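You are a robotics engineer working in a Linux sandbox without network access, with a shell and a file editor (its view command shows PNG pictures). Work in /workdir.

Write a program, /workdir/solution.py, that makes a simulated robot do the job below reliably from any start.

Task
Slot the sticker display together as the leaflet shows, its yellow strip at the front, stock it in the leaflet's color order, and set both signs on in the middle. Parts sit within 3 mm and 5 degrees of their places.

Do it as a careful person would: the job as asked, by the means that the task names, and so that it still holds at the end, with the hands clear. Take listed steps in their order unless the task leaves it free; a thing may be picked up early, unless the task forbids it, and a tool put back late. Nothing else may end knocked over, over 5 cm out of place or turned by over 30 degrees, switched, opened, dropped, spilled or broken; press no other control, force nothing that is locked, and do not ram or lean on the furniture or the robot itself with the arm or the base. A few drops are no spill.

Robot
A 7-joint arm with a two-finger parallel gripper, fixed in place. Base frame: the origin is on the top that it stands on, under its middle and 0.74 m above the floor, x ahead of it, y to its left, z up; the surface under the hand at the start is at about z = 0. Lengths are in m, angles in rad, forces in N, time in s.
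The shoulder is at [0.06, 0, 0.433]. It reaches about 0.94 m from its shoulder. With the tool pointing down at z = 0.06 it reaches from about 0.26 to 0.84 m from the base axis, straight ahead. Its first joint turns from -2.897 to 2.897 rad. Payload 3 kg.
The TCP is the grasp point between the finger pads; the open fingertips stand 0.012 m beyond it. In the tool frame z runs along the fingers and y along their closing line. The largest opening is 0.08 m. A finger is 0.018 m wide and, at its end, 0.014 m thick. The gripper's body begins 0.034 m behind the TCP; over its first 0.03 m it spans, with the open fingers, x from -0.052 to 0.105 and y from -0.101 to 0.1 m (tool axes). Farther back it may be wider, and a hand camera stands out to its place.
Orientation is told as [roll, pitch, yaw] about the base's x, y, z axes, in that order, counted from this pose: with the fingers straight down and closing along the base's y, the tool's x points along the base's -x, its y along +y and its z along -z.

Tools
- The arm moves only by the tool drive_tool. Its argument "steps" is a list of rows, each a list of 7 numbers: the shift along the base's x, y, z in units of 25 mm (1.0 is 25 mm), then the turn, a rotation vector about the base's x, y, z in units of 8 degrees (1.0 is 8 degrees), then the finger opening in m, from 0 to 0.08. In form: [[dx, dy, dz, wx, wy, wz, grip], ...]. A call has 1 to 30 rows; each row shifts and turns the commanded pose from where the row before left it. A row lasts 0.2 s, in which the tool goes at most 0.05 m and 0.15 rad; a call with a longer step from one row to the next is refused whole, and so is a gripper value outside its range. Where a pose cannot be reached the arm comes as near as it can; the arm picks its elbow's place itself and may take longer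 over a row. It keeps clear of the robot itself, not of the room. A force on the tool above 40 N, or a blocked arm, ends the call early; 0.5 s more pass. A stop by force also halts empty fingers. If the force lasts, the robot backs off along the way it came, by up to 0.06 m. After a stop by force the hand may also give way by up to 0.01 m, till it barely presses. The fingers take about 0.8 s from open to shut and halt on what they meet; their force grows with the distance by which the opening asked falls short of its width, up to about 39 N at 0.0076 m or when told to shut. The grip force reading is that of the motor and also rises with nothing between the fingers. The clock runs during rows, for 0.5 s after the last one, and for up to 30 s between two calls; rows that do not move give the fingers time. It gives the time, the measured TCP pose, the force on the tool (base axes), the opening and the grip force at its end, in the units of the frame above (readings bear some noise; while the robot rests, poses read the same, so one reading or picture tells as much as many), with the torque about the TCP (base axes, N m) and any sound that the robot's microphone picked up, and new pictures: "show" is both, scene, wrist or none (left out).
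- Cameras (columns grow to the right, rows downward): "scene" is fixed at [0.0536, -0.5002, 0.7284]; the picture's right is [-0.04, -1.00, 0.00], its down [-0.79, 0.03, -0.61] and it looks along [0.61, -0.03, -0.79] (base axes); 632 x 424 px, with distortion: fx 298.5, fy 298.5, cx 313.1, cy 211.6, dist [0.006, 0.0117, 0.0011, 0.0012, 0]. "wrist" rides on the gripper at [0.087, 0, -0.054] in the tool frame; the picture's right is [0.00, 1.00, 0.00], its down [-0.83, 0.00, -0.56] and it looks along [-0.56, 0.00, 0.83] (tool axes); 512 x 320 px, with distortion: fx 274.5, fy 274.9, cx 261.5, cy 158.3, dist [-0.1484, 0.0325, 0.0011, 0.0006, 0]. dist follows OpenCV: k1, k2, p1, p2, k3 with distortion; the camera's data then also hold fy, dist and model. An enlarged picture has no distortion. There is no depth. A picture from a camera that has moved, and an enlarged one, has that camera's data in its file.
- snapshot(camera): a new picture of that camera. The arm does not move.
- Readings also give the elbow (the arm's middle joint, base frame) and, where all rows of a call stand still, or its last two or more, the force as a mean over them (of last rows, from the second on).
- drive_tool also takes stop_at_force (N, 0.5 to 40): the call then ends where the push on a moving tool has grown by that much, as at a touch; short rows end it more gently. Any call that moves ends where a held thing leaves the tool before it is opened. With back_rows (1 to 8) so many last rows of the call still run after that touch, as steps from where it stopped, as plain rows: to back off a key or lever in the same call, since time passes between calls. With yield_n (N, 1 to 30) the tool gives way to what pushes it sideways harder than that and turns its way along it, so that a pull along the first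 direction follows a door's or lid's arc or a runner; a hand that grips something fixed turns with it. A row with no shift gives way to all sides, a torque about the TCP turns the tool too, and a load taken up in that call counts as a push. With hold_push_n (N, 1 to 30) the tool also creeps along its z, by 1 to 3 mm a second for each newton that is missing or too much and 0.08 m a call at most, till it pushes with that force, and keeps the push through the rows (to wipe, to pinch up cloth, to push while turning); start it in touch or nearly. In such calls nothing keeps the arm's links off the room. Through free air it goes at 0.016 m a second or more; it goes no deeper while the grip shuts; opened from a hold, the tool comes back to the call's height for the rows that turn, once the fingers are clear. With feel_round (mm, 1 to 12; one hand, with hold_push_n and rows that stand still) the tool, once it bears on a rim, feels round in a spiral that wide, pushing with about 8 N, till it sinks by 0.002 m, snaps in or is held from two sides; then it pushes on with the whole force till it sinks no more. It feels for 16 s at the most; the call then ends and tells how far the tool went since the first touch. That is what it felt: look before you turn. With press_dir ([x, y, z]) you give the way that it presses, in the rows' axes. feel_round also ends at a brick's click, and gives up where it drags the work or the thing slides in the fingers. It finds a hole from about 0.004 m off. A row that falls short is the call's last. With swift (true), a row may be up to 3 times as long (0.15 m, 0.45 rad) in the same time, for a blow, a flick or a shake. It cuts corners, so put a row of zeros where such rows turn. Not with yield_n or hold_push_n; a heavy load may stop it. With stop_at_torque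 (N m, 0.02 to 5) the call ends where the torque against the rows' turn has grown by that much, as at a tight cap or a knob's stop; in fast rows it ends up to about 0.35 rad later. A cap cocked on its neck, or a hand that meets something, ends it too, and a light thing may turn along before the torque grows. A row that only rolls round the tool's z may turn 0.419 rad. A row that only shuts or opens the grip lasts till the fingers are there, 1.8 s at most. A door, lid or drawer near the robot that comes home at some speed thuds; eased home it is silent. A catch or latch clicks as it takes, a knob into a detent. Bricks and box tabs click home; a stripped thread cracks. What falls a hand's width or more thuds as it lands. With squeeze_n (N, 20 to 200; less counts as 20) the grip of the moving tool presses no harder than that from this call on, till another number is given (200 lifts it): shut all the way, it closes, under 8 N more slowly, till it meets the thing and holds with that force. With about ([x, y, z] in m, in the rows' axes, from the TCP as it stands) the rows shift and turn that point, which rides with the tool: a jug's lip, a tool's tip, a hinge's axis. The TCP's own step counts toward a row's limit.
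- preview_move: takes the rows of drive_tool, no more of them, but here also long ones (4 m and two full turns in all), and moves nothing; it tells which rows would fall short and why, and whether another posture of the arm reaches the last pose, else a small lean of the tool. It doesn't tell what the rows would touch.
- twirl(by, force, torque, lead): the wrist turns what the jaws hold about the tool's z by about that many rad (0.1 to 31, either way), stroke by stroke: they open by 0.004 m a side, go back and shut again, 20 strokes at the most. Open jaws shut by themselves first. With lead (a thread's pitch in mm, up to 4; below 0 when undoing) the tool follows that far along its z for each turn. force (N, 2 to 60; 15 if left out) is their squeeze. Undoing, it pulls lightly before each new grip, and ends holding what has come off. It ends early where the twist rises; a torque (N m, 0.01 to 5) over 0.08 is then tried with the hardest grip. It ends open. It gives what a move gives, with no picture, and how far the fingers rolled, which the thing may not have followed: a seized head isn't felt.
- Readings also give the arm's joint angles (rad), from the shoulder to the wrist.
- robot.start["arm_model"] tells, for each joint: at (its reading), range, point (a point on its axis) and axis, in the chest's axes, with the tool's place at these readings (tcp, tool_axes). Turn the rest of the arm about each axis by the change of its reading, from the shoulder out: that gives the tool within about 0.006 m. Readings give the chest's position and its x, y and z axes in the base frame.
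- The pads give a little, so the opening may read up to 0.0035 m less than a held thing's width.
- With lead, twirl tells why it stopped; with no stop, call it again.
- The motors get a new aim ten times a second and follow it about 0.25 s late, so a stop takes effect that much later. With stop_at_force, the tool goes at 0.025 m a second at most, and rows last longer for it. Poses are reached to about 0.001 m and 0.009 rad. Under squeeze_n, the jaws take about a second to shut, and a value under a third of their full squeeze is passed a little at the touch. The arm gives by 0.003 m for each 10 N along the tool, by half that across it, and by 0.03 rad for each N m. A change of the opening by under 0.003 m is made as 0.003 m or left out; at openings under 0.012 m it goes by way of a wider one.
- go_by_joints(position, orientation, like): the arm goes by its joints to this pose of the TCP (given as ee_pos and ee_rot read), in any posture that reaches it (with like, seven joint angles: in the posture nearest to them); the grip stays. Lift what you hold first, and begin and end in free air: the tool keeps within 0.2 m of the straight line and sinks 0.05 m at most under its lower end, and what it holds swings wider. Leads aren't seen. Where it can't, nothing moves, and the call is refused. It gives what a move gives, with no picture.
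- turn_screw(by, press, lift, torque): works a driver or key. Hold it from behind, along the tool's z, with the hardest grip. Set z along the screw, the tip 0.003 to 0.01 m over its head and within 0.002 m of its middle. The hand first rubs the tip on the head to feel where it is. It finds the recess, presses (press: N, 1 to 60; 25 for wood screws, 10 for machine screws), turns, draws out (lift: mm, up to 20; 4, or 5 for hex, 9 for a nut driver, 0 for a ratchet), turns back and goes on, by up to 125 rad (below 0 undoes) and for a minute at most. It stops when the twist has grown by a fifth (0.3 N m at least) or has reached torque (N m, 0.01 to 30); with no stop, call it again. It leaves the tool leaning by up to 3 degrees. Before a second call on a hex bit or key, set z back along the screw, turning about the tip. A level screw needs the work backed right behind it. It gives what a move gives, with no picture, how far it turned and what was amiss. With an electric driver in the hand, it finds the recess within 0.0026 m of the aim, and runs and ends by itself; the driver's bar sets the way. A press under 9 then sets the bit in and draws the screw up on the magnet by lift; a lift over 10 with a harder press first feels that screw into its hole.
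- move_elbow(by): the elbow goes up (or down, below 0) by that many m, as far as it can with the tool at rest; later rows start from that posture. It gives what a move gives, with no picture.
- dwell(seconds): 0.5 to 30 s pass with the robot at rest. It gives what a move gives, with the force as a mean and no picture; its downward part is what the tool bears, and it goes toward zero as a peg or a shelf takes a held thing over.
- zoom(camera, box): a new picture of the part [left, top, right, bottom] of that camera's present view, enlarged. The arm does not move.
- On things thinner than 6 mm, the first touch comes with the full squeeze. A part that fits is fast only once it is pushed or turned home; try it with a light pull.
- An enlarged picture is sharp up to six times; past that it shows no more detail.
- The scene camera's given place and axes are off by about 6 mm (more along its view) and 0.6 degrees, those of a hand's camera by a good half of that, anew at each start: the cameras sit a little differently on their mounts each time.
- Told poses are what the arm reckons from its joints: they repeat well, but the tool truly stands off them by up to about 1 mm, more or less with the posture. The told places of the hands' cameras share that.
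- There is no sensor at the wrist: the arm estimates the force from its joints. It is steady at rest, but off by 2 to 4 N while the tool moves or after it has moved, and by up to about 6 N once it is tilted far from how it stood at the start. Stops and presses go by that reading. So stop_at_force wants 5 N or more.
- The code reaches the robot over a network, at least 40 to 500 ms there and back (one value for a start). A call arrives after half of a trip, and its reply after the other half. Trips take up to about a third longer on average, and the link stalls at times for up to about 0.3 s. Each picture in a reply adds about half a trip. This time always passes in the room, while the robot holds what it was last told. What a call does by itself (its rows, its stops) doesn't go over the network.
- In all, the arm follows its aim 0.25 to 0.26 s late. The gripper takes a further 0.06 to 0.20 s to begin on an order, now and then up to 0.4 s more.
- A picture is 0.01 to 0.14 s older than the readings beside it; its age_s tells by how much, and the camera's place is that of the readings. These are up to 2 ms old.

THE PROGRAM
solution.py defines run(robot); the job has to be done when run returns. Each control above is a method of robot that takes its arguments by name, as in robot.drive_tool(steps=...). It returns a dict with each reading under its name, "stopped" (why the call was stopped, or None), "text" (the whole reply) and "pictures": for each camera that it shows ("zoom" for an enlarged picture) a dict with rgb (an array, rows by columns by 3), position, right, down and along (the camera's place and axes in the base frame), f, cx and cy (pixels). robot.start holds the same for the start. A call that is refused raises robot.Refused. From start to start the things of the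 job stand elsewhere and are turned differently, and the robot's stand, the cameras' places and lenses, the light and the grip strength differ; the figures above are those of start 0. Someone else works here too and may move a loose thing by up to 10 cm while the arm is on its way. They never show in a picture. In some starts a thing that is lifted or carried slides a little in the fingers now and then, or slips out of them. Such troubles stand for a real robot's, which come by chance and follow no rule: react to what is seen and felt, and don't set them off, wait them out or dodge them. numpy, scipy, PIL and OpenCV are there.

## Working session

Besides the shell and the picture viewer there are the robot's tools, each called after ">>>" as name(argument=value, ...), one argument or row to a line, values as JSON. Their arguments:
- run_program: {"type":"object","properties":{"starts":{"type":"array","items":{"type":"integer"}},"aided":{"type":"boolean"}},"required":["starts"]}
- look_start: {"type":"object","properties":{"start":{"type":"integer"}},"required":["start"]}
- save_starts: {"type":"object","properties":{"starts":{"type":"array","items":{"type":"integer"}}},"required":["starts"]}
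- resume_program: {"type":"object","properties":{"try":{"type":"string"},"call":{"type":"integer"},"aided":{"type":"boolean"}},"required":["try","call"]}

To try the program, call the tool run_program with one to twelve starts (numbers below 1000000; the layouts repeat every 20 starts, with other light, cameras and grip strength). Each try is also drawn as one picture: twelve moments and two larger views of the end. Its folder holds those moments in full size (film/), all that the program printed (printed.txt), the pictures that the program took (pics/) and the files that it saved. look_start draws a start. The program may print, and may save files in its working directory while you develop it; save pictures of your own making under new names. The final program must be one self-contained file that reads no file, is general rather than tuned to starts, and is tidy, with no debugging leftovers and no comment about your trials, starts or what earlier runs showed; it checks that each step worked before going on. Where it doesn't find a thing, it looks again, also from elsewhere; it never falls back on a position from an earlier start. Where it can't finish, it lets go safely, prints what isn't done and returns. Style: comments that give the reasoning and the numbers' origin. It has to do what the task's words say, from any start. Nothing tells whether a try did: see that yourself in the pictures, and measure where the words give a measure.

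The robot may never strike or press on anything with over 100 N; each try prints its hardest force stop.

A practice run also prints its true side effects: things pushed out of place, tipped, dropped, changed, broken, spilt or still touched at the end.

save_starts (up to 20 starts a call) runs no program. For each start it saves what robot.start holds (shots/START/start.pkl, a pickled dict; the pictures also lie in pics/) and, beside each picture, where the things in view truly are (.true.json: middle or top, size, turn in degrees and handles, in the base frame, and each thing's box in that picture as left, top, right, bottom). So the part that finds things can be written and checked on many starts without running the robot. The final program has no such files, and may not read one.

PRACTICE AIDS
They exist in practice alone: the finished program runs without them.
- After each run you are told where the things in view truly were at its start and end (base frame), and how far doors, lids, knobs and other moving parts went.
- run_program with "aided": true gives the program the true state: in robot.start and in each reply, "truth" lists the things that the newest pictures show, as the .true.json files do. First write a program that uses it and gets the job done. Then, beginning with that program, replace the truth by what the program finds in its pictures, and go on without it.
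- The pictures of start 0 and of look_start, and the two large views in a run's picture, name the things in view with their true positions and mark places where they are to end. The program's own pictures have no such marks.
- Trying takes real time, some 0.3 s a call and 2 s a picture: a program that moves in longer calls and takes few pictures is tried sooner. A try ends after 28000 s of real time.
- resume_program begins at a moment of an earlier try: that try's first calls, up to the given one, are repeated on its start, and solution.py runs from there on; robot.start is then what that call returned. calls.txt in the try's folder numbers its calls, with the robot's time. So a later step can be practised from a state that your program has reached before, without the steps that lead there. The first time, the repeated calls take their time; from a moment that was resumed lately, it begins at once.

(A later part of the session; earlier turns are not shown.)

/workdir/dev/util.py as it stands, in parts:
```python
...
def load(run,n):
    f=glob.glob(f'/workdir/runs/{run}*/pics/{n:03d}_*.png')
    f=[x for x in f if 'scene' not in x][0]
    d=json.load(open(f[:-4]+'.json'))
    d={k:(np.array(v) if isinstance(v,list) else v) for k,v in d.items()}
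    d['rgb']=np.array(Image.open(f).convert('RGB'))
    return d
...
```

```bash
cd /workdir && cat src/10_geometry.py src/40_arm.py
```

```text
import itertools

import cv2
import numpy as np
from scipy.spatial import ConvexHull
from scipy.spatial.transform import Rotation

MM = 0.001
DEG = np.pi / 180
EX, EY, EZ = np.eye(3)


# ----------------------------------------------------------------------------
# Frames: 4 x 4 matrices, metres
# ----------------------------------------------------------------------------

def frame(origin=(0, 0, 0), axes=None):
    T = np.eye(4)
    T[:3, 3] = origin
    if axes is not None:
        T[:3, :3] = axes
    return T


def shift(x=0.0, y=0.0, z=0.0):
    return frame((x, y, z))


def turn(axis, angle):
    return frame(axes=Rotation.from_rotvec(np.asarray(axis, float) * angle).as_matrix())


def twist(six):
    """The frame for a shift (three numbers) and a rotation vector (three more)."""
    return frame(six[:3], Rotation.from_rotvec(six[3:]).as_matrix())


def untwist(T):
    return np.r_[T[:3, 3], Rotation.from_matrix(T[:3, :3]).as_rotvec()]


def inverse(T):
    return frame(-T[:3, :3].T @ T[:3, 3], T[:3, :3].T)


def apply(T, points):
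    return np.asarray(points, float) @ T[:3, :3].T + T[:3, 3]


def unit(v):
    v = np.asarray(v, float)
    return v / np.maximum(np.linalg.norm(v, axis=-1, keepdims=True), 1e-12)


def heading(v):
    return np.arctan2(v[1], v[0])


def apart(A, B):
    """Distance and angle between two frames."""
    six = untwist(inverse(A) @ B)
    return np.linalg.norm(six[:3]), np.linalg.norm(six[3:])


def between(A, B, share):
    """The frame that share of the way from A to B, on a straight line and the short way round."""
    spin = Rotation.from_matrix(B[:3, :3] @ A[:3, :3].T).as_rotvec()
    return frame(A[:3, 3] + share * (B[:3, 3] - A[:3, 3]),
                 Rotation.from_rotvec(share * spin).as_matrix() @ A[:3, :3])


def corners_of(low, high):
    return np.array(list(itertools.product(*zip(low, high))), float)


class Shape:
    """A rigid thing in its own frame, built in millimetres and kept in metres.

    It has three descriptions: points along its edges (fitted to pictures), convex
    solids (they hide what is behind them) and points on its skin (for clearances).
    """

    def __init__(self):
        # One row per edge point: place, direction, the normals of the two faces that meet
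        # there, the way to the brighter side if that is known, and the way into each face.
        self.edges = np.zeros((0, 7, 3))
        self.solids = []
        self.skin = np.zeros((0, 3))
        self.vertices = np.zeros((0, 3))

    def edge(self, a, b, normal, other=None, bright=(0, 0, 0), step=1.0):
        a, b, normal = np.array(a, float), np.array(b, float), np.array(normal, float)
        other = normal if other is None else np.array(other, float)
        along = unit(b - a)
        inward = [np.cross(along, n) * -np.sign(np.cross(along, n) @ m)
                  for n, m in ((normal, other), (other, normal))]
        count = max(1, int(np.linalg.norm(b - a) / step))
        rows = np.empty((count, 7, 3))
        rows[:, 0] = (a + np.outer((np.arange(count) + 0.5) / count, b - a)) * MM
        rows[:, 1:] = [along, normal, other, bright, *inward]
        self.edges = np.concatenate([self.edges, rows])
        return self

    def solid(self, vertices, step=4.0):
        vertices = np.array(vertices, float)
        hull = ConvexHull(vertices)
        planes = np.unique(np.round(hull.equations, 6), axis=0) * [1, 1, 1, MM]
        self.solids.append((planes, vertices * MM))
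        self.vertices = np.concatenate([self.vertices, vertices * MM])
        points = []
        for a, b, c in vertices[hull.simplices]:
            a, b, c = min(itertools.permutations((a, b, c)), key=lambda t: np.linalg.norm(t[2] - t[1]))
            for s in np.linspace(0, 1, int(np.linalg.norm(b - a) / step) + 2):
                p, q = a + s * (b - a), a + s * (c - a)
                points.append(np.linspace(p, q, int(np.linalg.norm(q - p) / step) + 2))
        points = np.concatenate([self.skin / MM, vertices] + points)
        _, first = np.unique(np.round(points / (0.7 * step)), axis=0, return_index=True)
        self.skin = np.concatenate([points[first], vertices]) * MM
        return self

    def prism(self, outline, low, high, axis, solid=True):
        """An anticlockwise outline drawn out from low to high along x (0), y (1) or z (2)."""
        u, v = np.delete(np.eye(3), axis, axis=0)
        w = np.eye(3)[axis]
        points = [a * u + b * v for a, b in outline]
        steps = [np.subtract(q, p) for p, q in zip(outline, outline[1:] + outline[:1])]
        normals = [unit(d[1] * u - d[0] * v) for d in steps]
        for i, p in enumerate(points):
            q = points[(i + 1) % len(points)]
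            self.edge(p + low * w, q + low * w, normals[i], -w)
            self.edge(p + high * w, q + high * w, normals[i], w)
            if normals[i] @ normals[i - 1] < 0.9:
                self.edge(p + low * w, p + high * w, normals[i], normals[i - 1])
        if solid:
            self.solid([p + h * w for p in points for h in (low, high)])
        return self

    def block(self, low, high):
        (x0, y0, z0), (x1, y1, z1) = low, high
        return self.prism([(x0, y0), (x1, y0), (x1, y1), (x0, y1)], z0, z1, 2)

    def plate(self, lower, upper, thickness):
        """A sheet in the x-z plane between two profiles, both given from left to right."""
        self.prism(lower + upper[::-1], -thickness / 2, thickness / 2, 1, solid=False)
        cuts = sorted({x for x, _ in lower + upper})
        for x0, x1 in zip(cuts, cuts[1:]):
            self.solid([(x, y, np.interp(x + nudge, *zip(*profile)))
                        for x, nudge in ((x0, 1e-6), (x1, -1e-6)) for profile in (lower, upper)
                        for y in (-thickness / 2, thickness / 2)])
        return self

    def mark(self, outline, normal, brighter_inside):
        """A closed line on a face: the rim of a hole, or print."""
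        outline = np.array(outline, float)
        for a, b in zip(outline, np.roll(outline, -1, axis=0)):
            inward = np.cross(normal, unit(b - a))
            inward *= np.sign(inward @ (outline.mean(0) - a))
            self.edge(a, b, normal, bright=inward if brighter_inside else -inward)
        return self

    @property
    def corners(self):
        return corners_of(self.vertices.min(0), self.vertices.max(0))

    @property
    def size(self):
        return np.ptp(self.vertices, axis=0)

    @property
    def middle(self):
        return self.corners.mean(0)


def oblong(x, y, z, length, width):
    return [(x + i * length / 2, y + j * width / 2, z) for i, j in ((-1, -1), (1, -1), (1, 1), (-1, 1))]


def circle(centre, radius, u=EX, v=EY, count=20):
    return [np.array(centre) + radius * (np.cos(a) * u + np.sin(a) * v)
            for a in np.arange(count) * 2 * np.pi / count]


# ----------------------------------------------------------------------------
# The arm
# ----------------------------------------------------------------------------

DOWN = np.diag([-1.0, 1.0, -1.0])     # the tool's axes where ee_rot reads zero
ROW_SHIFT, ROW_TURN = 0.025, 8 * DEG  # the units of a row of drive_tool
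TIP = 0.012                           # the fingertips stand this far beyond the TCP
OPEN = 0.08


class Trouble(Exception):
    """A step did not work; the message says what was seen or felt."""


def hand_blocks(gap):
    """The hand as blocks (low and high corner, tool frame), measured in side views of it."""
    inner = gap / 2 / MM
    finger = [((-9, inner, -7), (9, inner + 14.5, 12)),         # pad and tip
              ((-10, inner + 4, -14), (10, inner + 20, -7)),    # the slant above it
              ((-11, inner + 8, -34), (11, inner + 27, -14))]
    blocks = finger + [((x0, -y1, z0), (x1, -y0, z1)) for (x0, y0, z0), (x1, y1, z1) in finger]
    blocks += [((-24, -102, -60), (24, 102, -34)),              # body
               ((-33, -104, -130), (33, 104, -60)),
               ((-53, -45, -93), (-26, 45, -55)),               # housing behind it
               ((69, -14, -91), (106, 14, -54)),                # camera
               ((30, -7, -106), (80, 7, -70)),                  # its stalk
               ((-60, -60, -280), (60, 60, -105))]              # wrist
    return np.array(blocks, float) * MM


def tilt_and_yaw(T):
    """Splits a tool pose into a lean from the vertical (rotation vector) and a turn about it."""
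    axis = np.cross(-EZ, T[:3, 2])
    lean = unit(axis) * np.arccos(np.clip(-T[2, 2], -1, 1))
    upright = Rotation.from_rotvec(-lean).as_matrix() @ T[:3, :3] @ DOWN
    return lean, heading(upright[:, 0])


def tool_pose(position, lean=(0, 0, 0), yaw=0.0):
    return frame(position, Rotation.from_rotvec(lean).as_matrix() @ turn(EZ, yaw)[:3, :3] @ DOWN)


class Kinematics:
    """The chain that robot.start describes. It only sorts out poses that the arm can't take."""

    def __init__(self, start):
        model, chest = start["arm_model"], np.array(start["chest position"])
        self.at = np.array(model["at"])
        self.low, self.high = np.array(model["range"]).T
        self.points = np.array(model["point"]) + chest
        self.axes = unit(model["axis"])
        self.tool = frame(model["tcp"] + chest, Rotation.from_matrix(np.transpose(model["tool_axes"])).as_matrix())
        self.shoulder = self.points[1]

    def forward(self, joints):
        """Tool poses, and each joint's point and axis, for rows of joint angles."""
        R, t = np.tile(np.eye(3), (len(joints), 1, 1)), np.zeros((len(joints), 3))
        points, axes = [], []
        for i, (point, axis) in enumerate(zip(self.points, self.axes)):
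            points.append(R @ point + t)
            axes.append(R @ axis)
            R = R @ Rotation.from_rotvec(np.outer(joints[:, i] - self.at[i], axis)).as_matrix()
            t = points[-1] - R @ point
        tools = np.tile(np.eye(4), (len(joints), 1, 1))
        tools[:, :3, :3], tools[:, :3, 3] = R @ self.tool[:3, :3], R @ self.tool[:3, 3] + t
        return tools, np.stack(points, 1), np.stack(axes, 1)

    def wrist_turn(self, T):
        """The last joint's angle for this pose, roughly; it has no wrap inside its range."""
        middle = (self.low[6] + self.high[6]) / 2
        angle = heading(T[:3, 3] - self.shoulder) - tilt_and_yaw(T)[1]
        return middle + (angle - middle + np.pi) % (2 * np.pi) - np.pi

    def solve(self, poses, spare=0.06):
        """Joint angles with the elbow up, and whether each pose is reached, spare rad off the stops."""
        poses = np.array(poses)
        joints = np.array([[heading(T[:3, 3] - self.shoulder), 0.5, 0, 1.9, 0, 0.7, self.wrist_turn(T)]
                           for T in poses])
        low, high = self.low + spare, self.high - spare
        low[3] = 0.5    # the arm is straight at 0.47: beyond that the elbow would snap through
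        for k in range(40):
            tools, points, axes = self.forward(joints)
            spin = Rotation.from_matrix(poses[:, :3, :3] @ tools[:, :3, :3].transpose(0, 2, 1)).as_rotvec()
            error = np.c_[poses[:, :3, 3] - tools[:, :3, 3], 0.2 * spin]
            reached = np.linalg.norm(error, axis=1) < 0.001
            if reached.all():
                break
            J = np.concatenate([np.cross(axes, tools[:, None, :3, 3] - points), 0.2 * axes], 2)
            ease = np.where((joints <= low) | (joints >= high), 0.2, 1.0) * [1, 1, 0.3, 1, 0.6, 1, 1]
            J = J * ease[:, :, None]
            damped = J.transpose(0, 2, 1) @ J + (2e-3 if k < 8 else 5e-5) * np.eye(6)
            step = ease * (J @ np.linalg.solve(damped, error[:, :, None]))[:, :, 0]
            step *= np.minimum(1, 0.4 / np.maximum(abs(step).max(1, keepdims=True), 1e-9))
            joints = np.clip(joints + step, low, high)
        return joints, reached

    def swing(self, A, B, step=0.03):
        """Poses on the way from A to B, turning the way that keeps the last joint in its range."""
        ends = [np.r_[T[:3, 3], tilt_and_yaw(T)[0], self.wrist_turn(T)] for T in (A, B)]
        change = ends[1] - ends[0]
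        count = 1 + int(max(np.linalg.norm(change[:3]), 0.25 * np.linalg.norm(change[3:])) / step)
        return [tool_pose(e[:3], e[3:6], heading(e[:3] - self.shoulder) - e[6])
                for e in np.linspace(*ends, count + 1)[1:]]


class Arm:
    """Moves in the base frame, on top of drive_tool's relative rows."""

    def __init__(self, robot):
        self.robot = robot
        self.reading = robot.start
        self.chain = Kinematics(robot.start)
        self.grip = OPEN

    @property
    def pose(self):
        r = self.reading
        return frame(r["ee_pos"], Rotation.from_euler("xyz", r["ee_rot"]).as_matrix() @ DOWN)

    @property
    def gap(self):
        return self.reading["finger_gap"]

    @property
    def force(self):
        return np.array(self.reading.get("mean force", self.reading["contact_force"]))

    def rows(self, path, pace, spin):
        rows, last = [], self.pose
        for T in path:
            move = T[:3, 3] - last[:3, 3]
            rotation = Rotation.from_matrix(T[:3, :3] @ last[:3, :3].T).as_rotvec()
            count = 1 + int(max(np.linalg.norm(move) / pace, np.linalg.norm(rotation) / spin))
            rows += [[*(move / count / ROW_SHIFT), *(rotation / count / ROW_TURN), self.grip]] * count
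            last = T
        return [[float(x) for x in row] for row in rows]

    def follow(self, path, pace=0.045, spin=0.14, **options):
        """Goes through these poses at so many m and rad a row. Returns why it stopped, or None."""
        rows = self.rows(path, pace, spin)
        for first in range(0, len(rows), 30):
            self.reading = self.robot.drive_tool(steps=rows[first:first + 30], **options)
            if self.reading["stopped"]:
                return self.reading["stopped"]
        return None

    def rest(self, rows=1, **options):
        self.reading = self.robot.drive_tool(steps=[[0.0] * 6 + [self.grip]] * rows, **options)

    def set_grip(self, opening, **options):
        self.grip = float(np.clip(opening, 0, OPEN))
        self.rest(**options)
```

```bash
cd /workdir && cat dev/util.py dev/mont.py dev/dims.py dev/ex1.py
```

```text
import numpy as np, cv2, json, glob, pickle
from PIL import Image
def load(run,n):
    f=glob.glob(f'/workdir/runs/{run}*/pics/{n:03d}_*.png')
    f=[x for x in f if 'scene' not in x][0]
    d=json.load(open(f[:-4]+'.json'))
    d={k:(np.array(v) if isinstance(v,list) else v) for k,v in d.items()}
    d['rgb']=np.array(Image.open(f).convert('RGB'))
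    return d
def proj(pic,P):
    P=np.asarray(P)-pic['position']
    z=P@pic['along']
    return np.stack([pic['cx']+pic['f']*(P@pic['right'])/z,pic['cy']+pic['f']*(P@pic['down'])/z],-1)
def rectify(pic,o,ex,ey,xr,yr,s=8,grid=10):
    # plane o + x ex + y ey (mm ranges), y up
    xs=np.arange(xr[0]*s,xr[1]*s)/s; ys=np.arange(yr[1]*s,yr[0]*s,-1)/s
    X,Y=np.meshgrid(xs,ys)
    P=np.array(o)+X[...,None]*np.array(ex)/1000+Y[...,None]*np.array(ey)/1000
    uv=proj(pic,P).astype(np.float32)
    im=cv2.remap(pic['rgb'],uv[...,0],uv[...,1],cv2.INTER_CUBIC)
    if grid:
        ov=im.copy()
        for x in range(int(np.ceil(xr[0]/grid))*grid,int(xr[1]),grid):
            c=int((x-xr[0])*s); cv2.line(ov,(c,0),(c,im.shape[0]),(255,0,255),1); cv2.putText(im,str(x),(c+2,12),0,0.4,(255,255,0),1)
        for y in range(int(np.ceil(yr[0]/grid))*grid,int(yr[1]),grid):
            r=int((yr[1]-y)*s); cv2.line(ov,(0,r),(im.shape[1],r),(255,0,255),1); cv2.putText(im,str(y),(2,r-2),0,0.4,(255,255,0),1)
        im=cv2.addWeighted(im,0.7,ov,0.3,0)
    return im
def save(name,ims,cols=1):
    if not isinstance(ims,list): ims=[ims]
    h=max(i.shape[0] for i in ims); w=max(i.shape[1] for i in ims); rows=(len(ims)+cols-1)//cols
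    M=np.zeros((h*rows,w*cols,3),np.uint8)
    for k,i in enumerate(ims): M[(k//cols)*h:(k//cols)*h+i.shape[0],(k%cols)*w:(k%cols)*w+i.shape[1]]=i
    Image.fromarray(M).save('/workdir/v/'+name+'.png')
import sys,numpy as np
from PIL import Image, ImageDraw
rot='-r' in sys.argv
if rot: sys.argv.remove('-r')
out=sys.argv[1]; cols=int(sys.argv[2]); ims=[Image.open(f).convert('RGB') for f in sys.argv[3:]]
if rot: ims=[i.rotate(180) for i in ims]
for i,f in zip(ims,sys.argv[3:]): ImageDraw.Draw(i).text((3,3),f.split('/')[-1][:-4],fill=(255,0,255))
w=max(i.width for i in ims); h=max(i.height for i in ims)
rows=(len(ims)+cols-1)//cols
M=Image.new('RGB',(w*cols,h*rows))
for k,i in enumerate(ims): M.paste(i,((k%cols)*w,(k//cols)*h))
M.save(out)
import sys; sys.path.insert(0,'/workdir/dev')
from util import *
exec(open('/workdir/src/10_geometry.py').read())
Shape.solid_full=Shape.solid
def fast_solid(self,vertices,step=0):
    vertices=np.array(vertices,float); hull=ConvexHull(vertices)
    self.solids.append((np.unique(np.round(hull.equations,6),axis=0)*[1,1,1,MM],vertices*MM)); self.vertices=np.concatenate([self.vertices,vertices*MM]); return self
Shape.solid=fast_solid
# fixed counts so that finite differences line up
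COUNTS={}
_edge=Shape.edge
def edge(self,a,b,normal,other=None,bright=(0,0,0),step=1.0):
    L=np.linalg.norm(np.subtract(b,a)); k=(CUR[0],self.__dict__.setdefault('k',0)); self.k+=1
    c=COUNTS.setdefault(k,max(1,int(L)))
    return _edge(self,a,b,normal,other,bright,L/(c+.5))
Shape.edge=edge; CUR=[0]
def hidden(eye,P,things):
    h=np.zeros(len(P),bool)
    for sh,T in things:
        Ti=inverse(T); e=apply(Ti,eye); Q=apply(Ti,P)
        for pl,_ in sh.solids:
            a=pl[:,:3]@e+pl[:,3]+0.00015; b=Q@pl[:,:3].T+pl[:,3]+0.00015
            t=a/(a-b+1e-15)
            lo=np.where((a>0)&(b<=0),t,0).max(1); hi=np.where((a<=0)&(b>0),t,1).min(1)
            h|=(lo<hi)&~((a>0)&(b>0)).any(1)
    return h
def solve(pics,build,P0,sig,iters=(10,6,4,3,2,2,2),viewsig=(0.0003,0.0005),show=None,cam0=np.zeros(6)):
    names=list(P0); x=np.array([P0[k] for k in names],float); x0=x.copy(); sg=np.array([sig.get(k,sig['*']) for k in names])
    nv=len(pics); cam=np.array(cam0); vw=np.zeros((nv,6))
    told=[frame(p['position'],np.stack([p['right'],p['down'],p['along']],1)) for p in pics]
    def world(x):
        th=build(dict(zip(names,x)))
        E=np.concatenate([np.concatenate([apply(T,s.edges[:,0])[:,None],s.edges[:,1:]@T[:3,:3].T],1) for s,T in th])
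        return th,E
    for reach in iters:
        th,E=world(x); dE=[]
        for i in range(len(x)):
            y=x.copy(); y[i]+=0.01; dE.append((world(y)[1][:,0]-E[:,0])/0.01 if sg[i]>0 else 0*E[:,0])
        dE=np.stack(dE,-1); rows=[];res=[];vis=[]
        for k,p in enumerate(pics):
            C=told[k]@twist(cam)@twist(vw[k]); eye=C[:3,3]; R=C[:3,:3]
            Q=(E[:,0]-eye)@R; uv=Q[:,:2]/Q[:,2:]*p['f']+[p['cx'],p['cy']]; H,W=p['rgb'].shape[:2]
            ray=unit(eye-E[:,0])
            ok=(Q[:,2]>0.02)&(uv[:,0]>5)&(uv[:,0]<W-5)&(uv[:,1]>5)&(uv[:,1]<H-5)&(np.maximum((ray*E[:,2]).sum(1),(ray*E[:,3]).sum(1))>0.1)
            i=np.nonzero(ok)[0]; i=i[~hidden(eye,E[i,0],th)]
            Q=Q[i];uv=uv[i]
            D=np.zeros((len(i),2,3)); D[:,0,0]=D[:,1,1]=1; D[:,:,2]=-Q[:,:2]/Q[:,2:]; D*=(p['f']/Q[:,2])[:,None,None]
            t=unit(np.einsum('nij,nj->ni',D,E[i,1]@R)); n=np.stack([-t[:,1],t[:,0]],1); g=np.einsum('ni,nij->nj',n,D)
            s=np.arange(-reach-1.5,reach+1.6,0.5); im=p['rgb'].astype(np.float32)
            prof=sum(cv2.remap(im,*[(uv[:,None,c]+s*n[:,None,c]+o*t[:,None,c]).astype(np.float32) for c in (0,1)],cv2.INTER_LINEAR) for o in (-1,0,1))/3
            d=prof[:,4:]-prof[:,:-4]+prof[:,3:-1]-prof[:,1:-3]; s=s[2:-2]; mag=np.linalg.norm(d,axis=2)
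            pol=np.sign((g*(E[i,4]@R)).sum(1)); mag=np.where((pol[:,None]*d.sum(2))<0,0,mag)
            pk=(mag[:,1:-1]>=mag[:,2:])&(mag[:,1:-1]>mag[:,:-2])
            sc=np.where(pk,np.sqrt(mag[:,1:-1])*np.exp(-0.5*(s[1:-1]/(0.6*reach))**2),0); j=sc.argmax(1)+1; a=np.arange(len(i))
            m0,m1,m2=mag[a,j-1],mag[a,j],mag[a,j+1]; r=s[j]+0.25*(m2-m0)/np.maximum(2*m1-m0-m2,1e-6)
            good=(sc.max(1)>0)&(m1>25)
            J=np.zeros((len(i),len(x)+6+6*nv)); J[:,:len(x)]=np.einsum('nj,njk->nk',g@R.T,dE[i])
            Jc=np.concatenate([-g,-np.cross(Q,g)],1); J[:,len(x):len(x)+6]=Jc; J[:,len(x)+6+6*k:len(x)+12+6*k]=Jc
            rows.append(J[good]); res.append(r[good]); vis.append((uv,n,r,good))
        J=np.concatenate(rows); r=np.concatenate(res)
        pr=np.r_[np.maximum(sg,1e-9),[.004]*3,[.007]*3,([viewsig[0]]*3+[viewsig[1]]*3)*nv]; cur=np.r_[x-x0,cam,vw.ravel()]
        dx=np.zeros(len(pr))
        for it in range(8):
            e=r-J@dx; w=1/(1+(e/(max(0.4,reach/5)))**2)/1.5**2
            Js=J*pr; Hh=Js.T@(Js*w[:,None])+np.eye(len(pr)); dx=pr*np.linalg.solve(Hh,Js.T@(w*r)-cur/pr)
        x=x+dx[:len(x)]; cam=cam+dx[len(x):len(x)+6]; vw=vw+dx[len(x)+6:].reshape(nv,6)
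    sd=pr*np.sqrt(np.diag(np.linalg.inv(Hh)))
    print('median res',np.median(abs(e)).round(2),len(e),'cam',(cam*1000).round(2)); print('views',abs(vw*1000).max(0).round(2))
    print(', '.join(f'{k}={v:.2f}({s:.2f})' for k,v,s,g in zip(names,x,sd,sg) if g>0))
    if show:
        ims=[]
        for p,(uv,n,r,good) in zip(pics,vis):
            im=p['rgb'].copy()
            for q,rr,g in zip(uv,r,good): cv2.circle(im,tuple(np.round(q).astype(int)),0,(0,255,0) if g and abs(rr)<0.7 else (255,0,0),-1)
            ims.append(im[::-1,::-1])
        save(show,ims,3)
    return dict(zip(names,x)),cam
def at(x,y,z,yaw=0): return shift(x*MM,y*MM,z*MM)@turn(EZ,yaw*DEG)
def base_shape():
    CUR[0]='base0'; b=Shape(); b.block((-100,-68,-18),(100,68,0))
    for s in (-1,1): b.mark(oblong(s*74.55,0,0,7.3,101.1),EZ,False)
    b.mark(oblong(0,-59.55,.4,146.9,7.8),EZ,True); b.mark(oblong(0,-59.55,.4,150.1,10.9),EZ,False)
    return b
def corrected(p,cam):
    p=dict(p); C=frame(p['position'],np.stack([p['right'],p['down'],p['along']],1))@twist(cam)
    p.update(position=C[:3,3],right=C[:3,0],down=C[:3,1],along=C[:3,2]); return p
import pickle
def run(robot):
    A=Arm(robot); w=robot.start['pictures']['wrist']
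    cam=inverse(A.pose)@frame(w['position'],np.stack([w['right'],w['down'],w['along']],1))
    th={t['name']:t for t in robot.start['truth']}
    bp=th['back panel']; yaw=np.round(bp['yaw']/45)*45*DEG
    B=frame(bp['centre'])@turn(EZ,yaw)@shift(0.25,-0.045,-0.005)
    def look(target,dist,az,el):
        al=np.array([np.cos(az)*np.cos(el),np.sin(az)*np.cos(el),-np.sin(el)]); right=np.array([-np.sin(az),np.cos(az),0])
        C=frame(target,np.stack([right,np.cross(al,right),al],1))@turn(EX,-8*DEG)@shift(0,0,-dist)
        return C@inverse(cam)
    out={'B':B,'cam':cam,'views':[],'truth':[robot.start['truth']],'start':robot.start}
    p=A.pose.copy(); p[2,3]=max(p[2,3],0.34); A.follow([p])
    for (u,v),d,az,el,box in (((0,0),0.46,0,75,[0,0,512,320]),((-0.24,0.03),0.40,60,80,[64,0,448,240]),((-0.12,0.05),0.40,90,65,[64,0,448,240]),((0.0,0.28),0.46,90,52,[64,0,448,240]),
                          ((0.14,0.03),0.40,90,75,[64,0,448,240]),((0.26,0.03),0.42,0,62,[64,0,448,240]),((0.26,0.03),0.38,170,88,[64,0,448,240]),((0.2,0.03),0.42,60,68,[64,0,448,240])):
        T=look(apply(B,(u,v,0)),d,yaw+az*DEG,el*DEG)
        path=A.chain.swing(A.pose,T); q,ok=A.chain.solve(path)
        if not ok.all(): print('skip',u,v,az,ok.astype(int)); continue
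        st=A.follow(path); e=apart(A.pose,T)
        if st or e[0]>0.004 or e[1]>0.02: print(u,v,az,st,np.round(e,3),np.round(q[-1],2),A.reading['joint angles'])
        z=robot.zoom(camera='wrist',box=box); out['views'].append(z['pictures']['zoom']); out['truth'].append(z.get('truth'))
    def shot(P,d,az,el,half):
        T=look(apply(B,P),d,yaw+az*DEG,el*DEG)
        path=A.chain.swing(A.pose,T); q,ok=A.chain.solve(path)
        if not ok.all(): print('skip',P,az); return
        A.follow(path); h=half/d*274
        z=robot.zoom(camera='wrist',box=[int(x) for x in (261-h,120-h*.625,261+h,120+h*.625)]); out['close'].append(z['pictures']['zoom'])
    out['close']=[]
    shot((0.05,0.235,0.02),0.36,90,50,0.07)
    if abs(B[1,3]-0.187)<0.02:
        for az,el in ((90,38),(30,45),(130,48),(0,55)): shot((0.02,0.137,0.0),0.26,az,el,0.042)
        for az,el in ((90,35),(60,40),(10,50),(170,62)):
            shot((0.225,0.16,0.02),0.26,az,el,0.09); shot((0.225,0.16,0.0),0.26,az,el,0.042)
        for az,el in ((90,50),(0,56),(-90,70),(180,70)): shot((0,0,0),0.26,az,el,0.125)
    pickle.dump(out,open('survey.pkl','wb'))
```

View /workdir/start0/pics/000_scene.png

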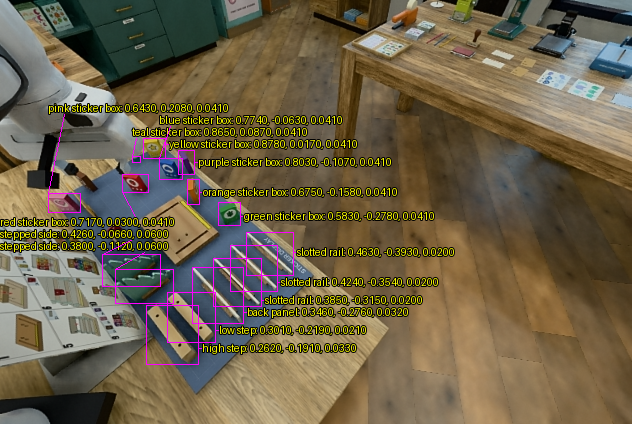

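```bash
cd /workdir && ls runs runs/010_start15 runs/010_start15/pics shots/0 shots/0/* v; python3 -c "
import pickle
s=pickle.load(open('runs/010_start15/survey.pkl','rb'))
print(s.keys()); print(s['start'].keys()); print({k:v for k,v in s['views'][0].items() if k!='rgb'}); print({k:v for k,v in s['start']['pictures']['scene'].items() if k!='rgb'}); print({k:v for k,v in s['start']['pictures']['wrist'].items() if k!='rgb'})
for t in s['truth'][0]: print(t)
"
```

```text
shots/0/start.pkl

runs:
002_start1
003_start2
004_start2
005_start11
006_start2
007_start2
008_start0
009_start15
009_start2
010_start15
010_start21
010_start27
010_start28
010_start30
010_start31
010_start33
010_start37

runs/010_start15:
calls.txt
film
film.png
pics
printed.txt
solution.py
survey.pkl

runs/010_start15/pics:
000_scene.json
000_scene.png
000_wrist.json
000_wrist.png
003_zoom.json
003_zoom.png
006_zoom.json
006_zoom.png
008_zoom.json
008_zoom.png
010_zoom.json
010_zoom.png
013_zoom.json
013_zoom.png
016_zoom.json
016_zoom.png
018_zoom.json
018_zoom.png
021_zoom.json
021_zoom.png
023_zoom.json
023_zoom.png
026_zoom.json
026_zoom.png
028_zoom.json
028_zoom.png
031_zoom.json
031_zoom.png
033_zoom.json
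033_zoom.png
036_zoom.json
036_zoom.png
038_zoom.json
038_zoom.png
040_zoom.json
040_zoom.png
043_zoom.json
043_zoom.png
045_zoom.json
045_zoom.png
048_zoom.json
048_zoom.png
050_zoom.json
050_zoom.png
052_zoom.json
052_zoom.png
055_zoom.json
055_zoom.png
057_zoom.json
057_zoom.png
061_zoom.json
061_zoom.png

shots/0:
pics
start.pkl

shots/0/pics:
000_scene.json
000_scene.png
000_scene.true.json
000_wrist.json
000_wrist.png
000_wrist.true.json

v:
a.png
b.png
c.png
scene0.png
scene12.png
scene18.png
scene6.png
wrist0.png
wrist12.png
wrist18.png
wrist6.png
dict_keys(['B', 'cam', 'views', 'truth', 'start', 'close'])
dict_keys(['stopped', 'text', 'time_s', 'ee_pos', 'ee_rot', 'contact_force', 'torque', 'finger_gap', 'grasp_force', 'joint angles', 'elbow', 'chest position', 'chest axes', 'truth', 'pictures', 'arm_model'])
{'position': array([0.3917, 0.0604, 0.4501]), 'right': array([-0.707 ,  0.7072,  0.0015]), 'down': array([0.6508, 0.6498, 0.3927]), 'along': array([ 0.2767,  0.2786, -0.9197]), 'f': 230.2, 'cx': 262.3, 'cy': 159.0, 'age_s': 0.04}
{'position': array([0.2238, 0.6469, 0.5698]), 'right': array([-0.6407, -0.7678,  0.    ]), 'down': array([-0.4196,  0.3501, -0.8375]), 'along': array([ 0.6431, -0.5365, -0.5464]), 'f': 297.5, 'cx': 313.1, 'cy': 211.6, 'fy': 297.4, 'dist': array([0.006 , 0.0117, 0.0011, 0.0012, 0.    ]), 'model': 'radial', 'age_s': 0.049}
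{'position': array([0.4147, 0.0371, 0.3792]), 'right': array([-0.0014,  1.    ,  0.0013]), 'down': array([8.263e-01, 5.000e-04, 5.632e-01]), 'along': array([ 0.5632,  0.0018, -0.8263]), 'f': 274.5, 'cx': 261.5, 'cy': 158.3, 'fy': 274.9, 'dist': array([-0.1484,  0.0325,  0.0011,  0.0006,  0.    ]), 'model': 'radial', 'age_s': 0.024}
{'name': 'low step', 'centre': [0.269, 0.085, 0.021], 'size': [0.142, 0.024, 0.024], 'yaw': 45.0, 'tilt': 0, 'foot_top_z': [0.009, 0.033]}
{'name': 'high step', 'centre': [0.226, 0.127, 0.033], 'size': [0.142, 0.024, 0.048], 'yaw': 45.0, 'tilt': 0, 'foot_top_z': [0.009, 0.057]}
{'name': 'stepped side', 'centre': [0.345, 0.206, 0.06], 'size': [0.006, 0.1, 0.102], 'yaw': 45.0, 'tilt': 0, 'foot_top_z': [0.009, 0.111]}
{'name': 'stepped side', 'centre': [0.391, 0.252, 0.06], 'size': [0.006, 0.1, 0.102], 'yaw': 45.0, 'tilt': 0, 'foot_top_z': [0.009, 0.111]}
{'name': 'slotted rail', 'centre': [0.428, -0.074, 0.02], 'size': [0.179, 0.005, 0.022], 'yaw': 45.0, 'tilt': 0, 'foot_top_z': [0.009, 0.031]}
{'name': 'slotted rail', 'centre': [0.389, -0.035, 0.02], 'size': [0.179, 0.005, 0.022], 'yaw': 45.0, 'tilt': 0, 'foot_top_z': [0.009, 0.031]}
{'name': 'slotted rail', 'centre': [0.35, 0.003, 0.02], 'size': [0.179, 0.005, 0.022], 'yaw': 45.0, 'tilt': 0, 'foot_top_z': [0.009, 0.031]}
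{'name': 'back panel', 'centre': [0.311, 0.042, 0.032], 'size': [0.179, 0.005, 0.046], 'yaw': 45.0, 'tilt': 0, 'foot_top_z': [0.009, 0.055]}
{'name': 'red sticker box', 'centre': [0.585, 0.355, 0.041], 'size': [0.046, 0.017, 0.064], 'yaw': -14.0, 'tilt': 0, 'foot_top_z': [0.009, 0.073]}
{'name': 'orange sticker box', 'centre': [0.677, 0.148, 0.041], 'size': [0.046, 0.017, 0.064], 'yaw': 97.0, 'tilt': 0, 'foot_top_z': [0.009, 0.073]}
{'name': 'yellow sticker box', 'centre': [0.675, 0.537, 0.041], 'size': [0.046, 0.017, 0.064], 'yaw': -43.0, 'tilt': 0, 'foot_top_z': [0.009, 0.073]}
{'name': 'green sticker box', 'centre': [0.82, 0.281, 0.041], 'size': [0.046, 0.017, 0.064], 'yaw': 57.0, 'tilt': 0, 'foot_top_z': [0.009, 0.073]}
{'name': 'teal sticker box', 'centre': [0.512, 0.42, 0.041], 'size': [0.046, 0.017, 0.064], 'yaw': 32.0, 'tilt': 0, 'foot_top_z': [0.009, 0.073]}
{'name': 'blue sticker box', 'centre': [0.682, 0.247, 0.041], 'size': [0.046, 0.017, 0.064], 'yaw': 155.0, 'tilt': 0, 'foot_top_z': [0.009, 0.073]}
{'name': 'purple sticker box', 'centre': [0.62, 0.121, 0.041], 'size': [0.046, 0.017, 0.064], 'yaw': -40.0, 'tilt': 0, 'foot_top_z': [0.009, 0.073]}
{'name': 'pink sticker box', 'centre': [0.743, 0.416, 0.041], 'size': [0.046, 0.017, 0.064], 'yaw': 148.0, 'tilt': 0, 'foot_top_z': [0.009, 0.073]}
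```

```bash
cd /workdir && python3 dev/mont.py -r v/a.png 3 runs/010_start15/pics/0{03,06,08,10,13,16,18,21,23}_zoom.png && python3 dev/mont.py -r v/b.png 3 runs/010_start15/pics/0{26,28,31,33,36,38,40,43,45,48,50,52}_zoom.png
```

```text
(no output)
```

View /workdir/v/a.png

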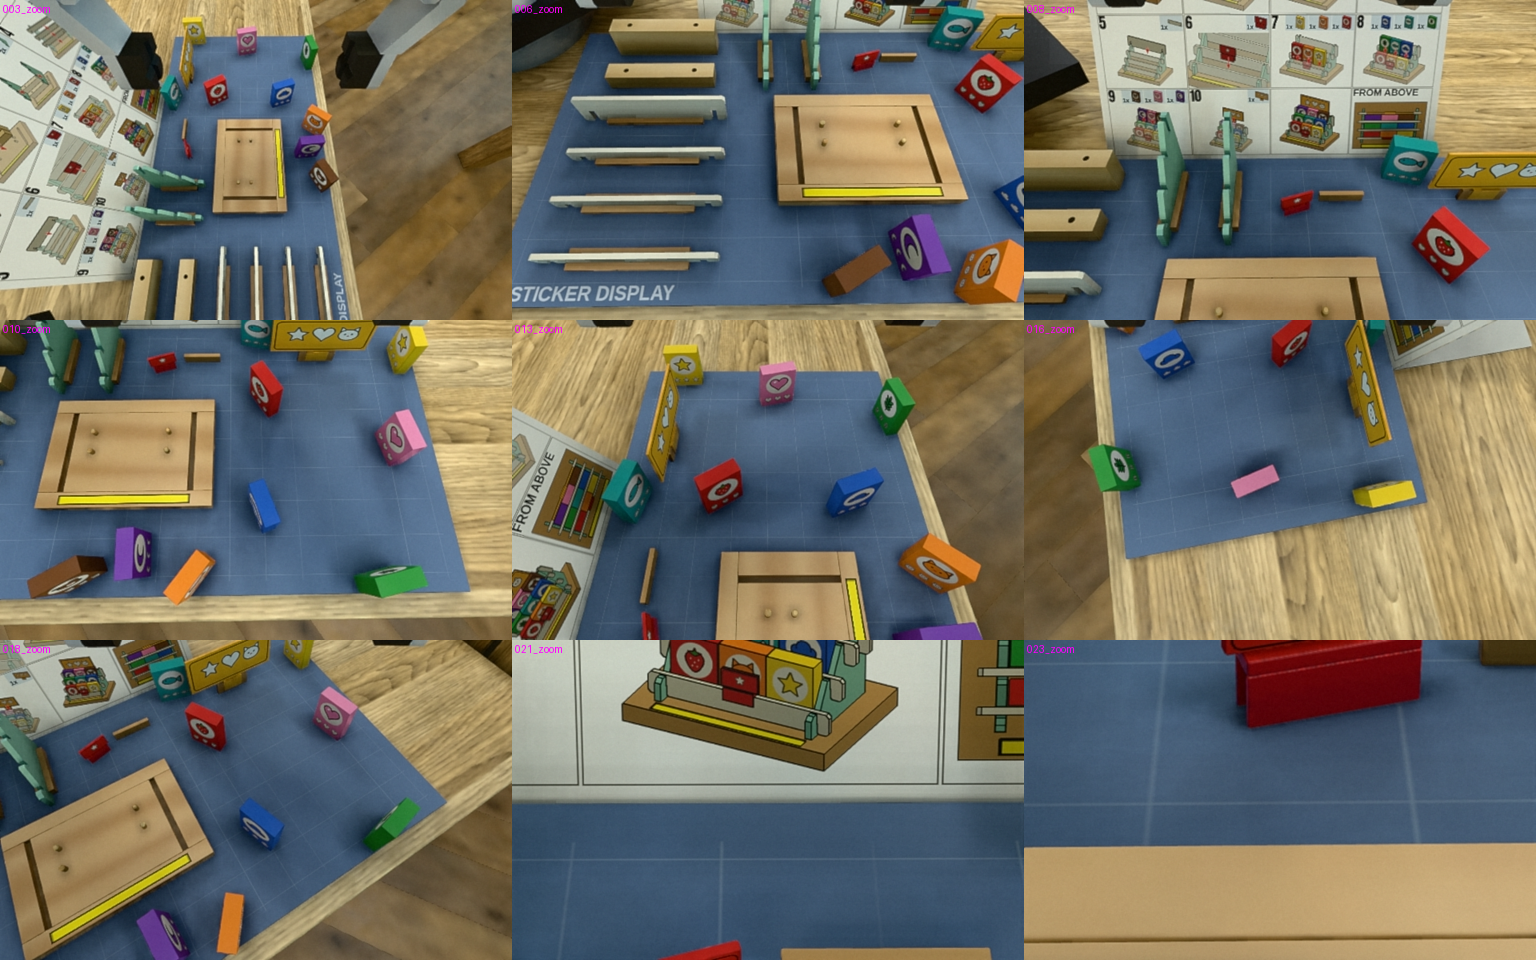

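View /workdir/v/b.png

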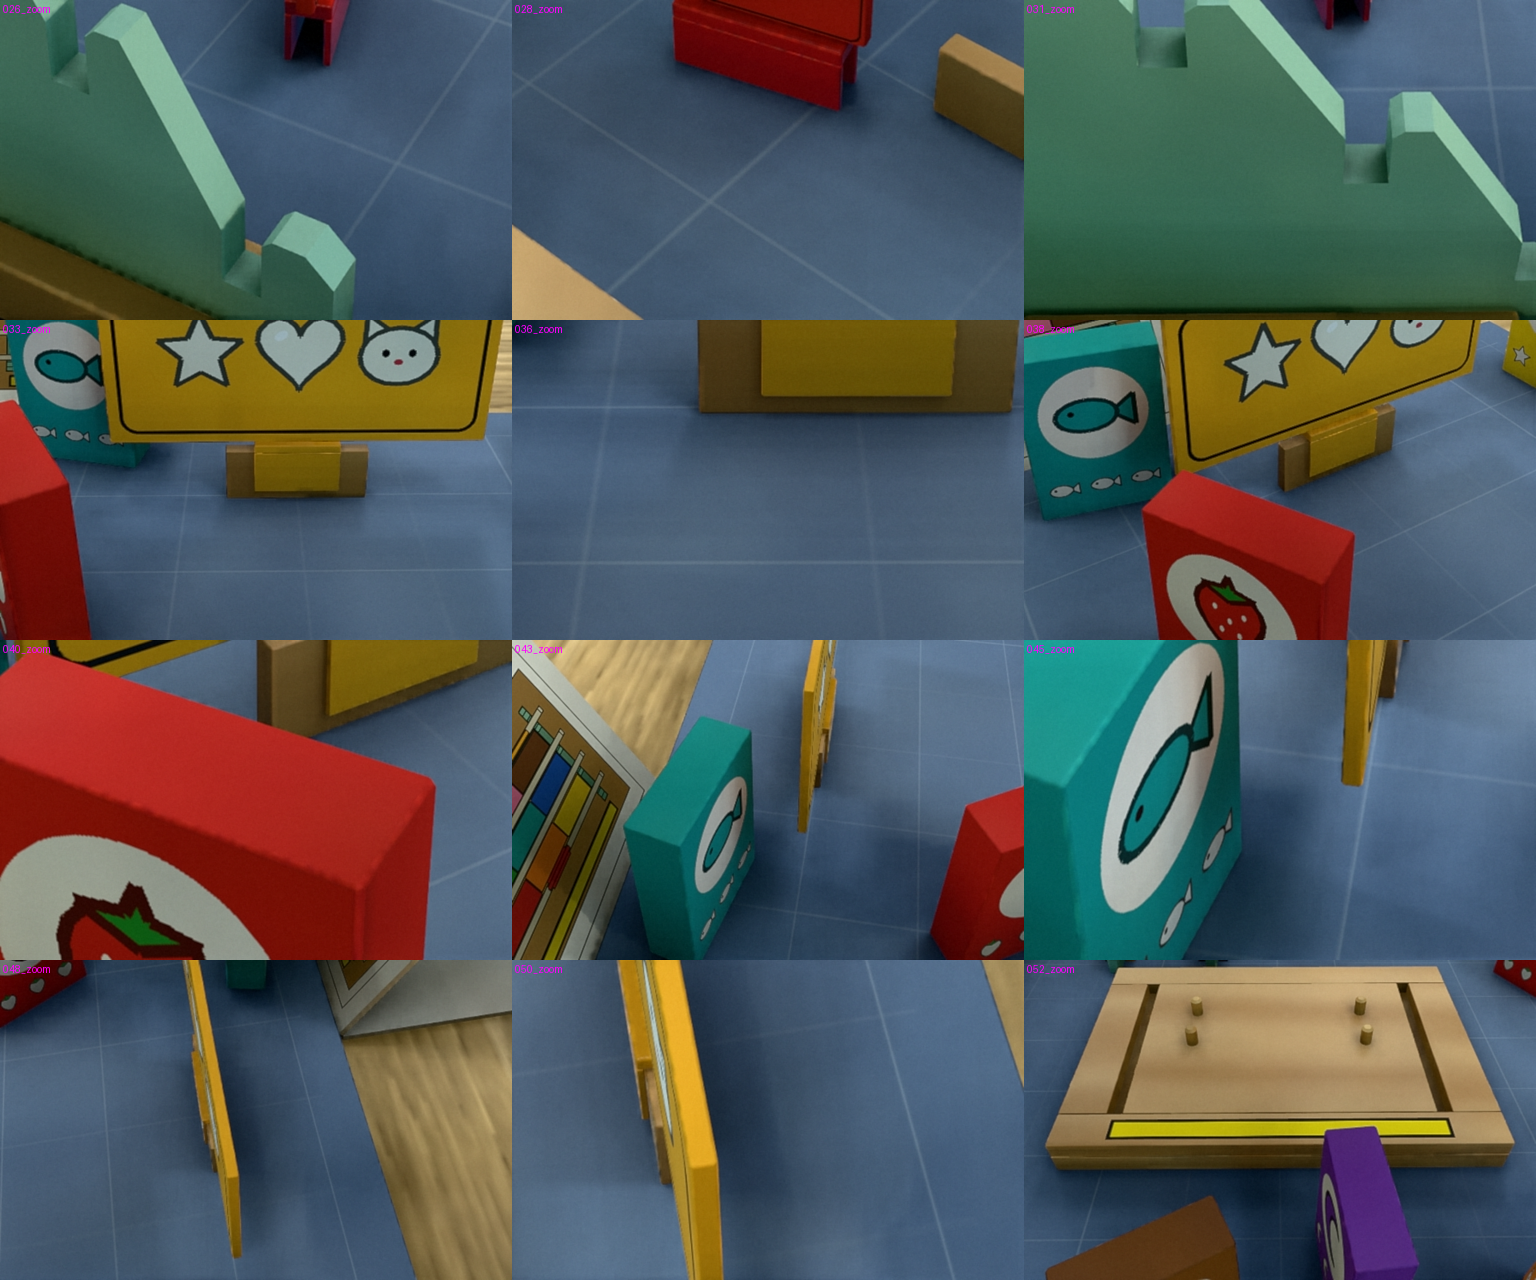

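```bash
cd /workdir && ls runs/004_start2/pics/*.png | xargs -n1 basename | tr '\n' ' '; python3 dev/mont.py -r v/a.png 3 runs/004_start2/pics/0{04,05,06,07,08,09,45,52,46,54}_zoom.png
```

```text
000_scene.png 000_wrist.png 002_wrist.png 004_zoom.png 005_zoom.png 006_zoom.png 007_zoom.png 008_zoom.png 009_zoom.png 010_zoom.png 011_zoom.png 012_zoom.png 013_zoom.png 014_zoom.png 015_zoom.png 018_wrist.png 019_zoom.png 020_zoom.png 021_zoom.png 022_zoom.png 023_zoom.png 024_zoom.png 028_wrist.png 029_zoom.png 031_zoom.png 032_zoom.png 036_wrist.png 037_zoom.png 038_zoom.png 039_zoom.png 043_wrist.png 044_zoom.png 045_zoom.png 046_zoom.png 050_wrist.png 051_zoom.png 052_zoom.png 054_zoom.png 
```

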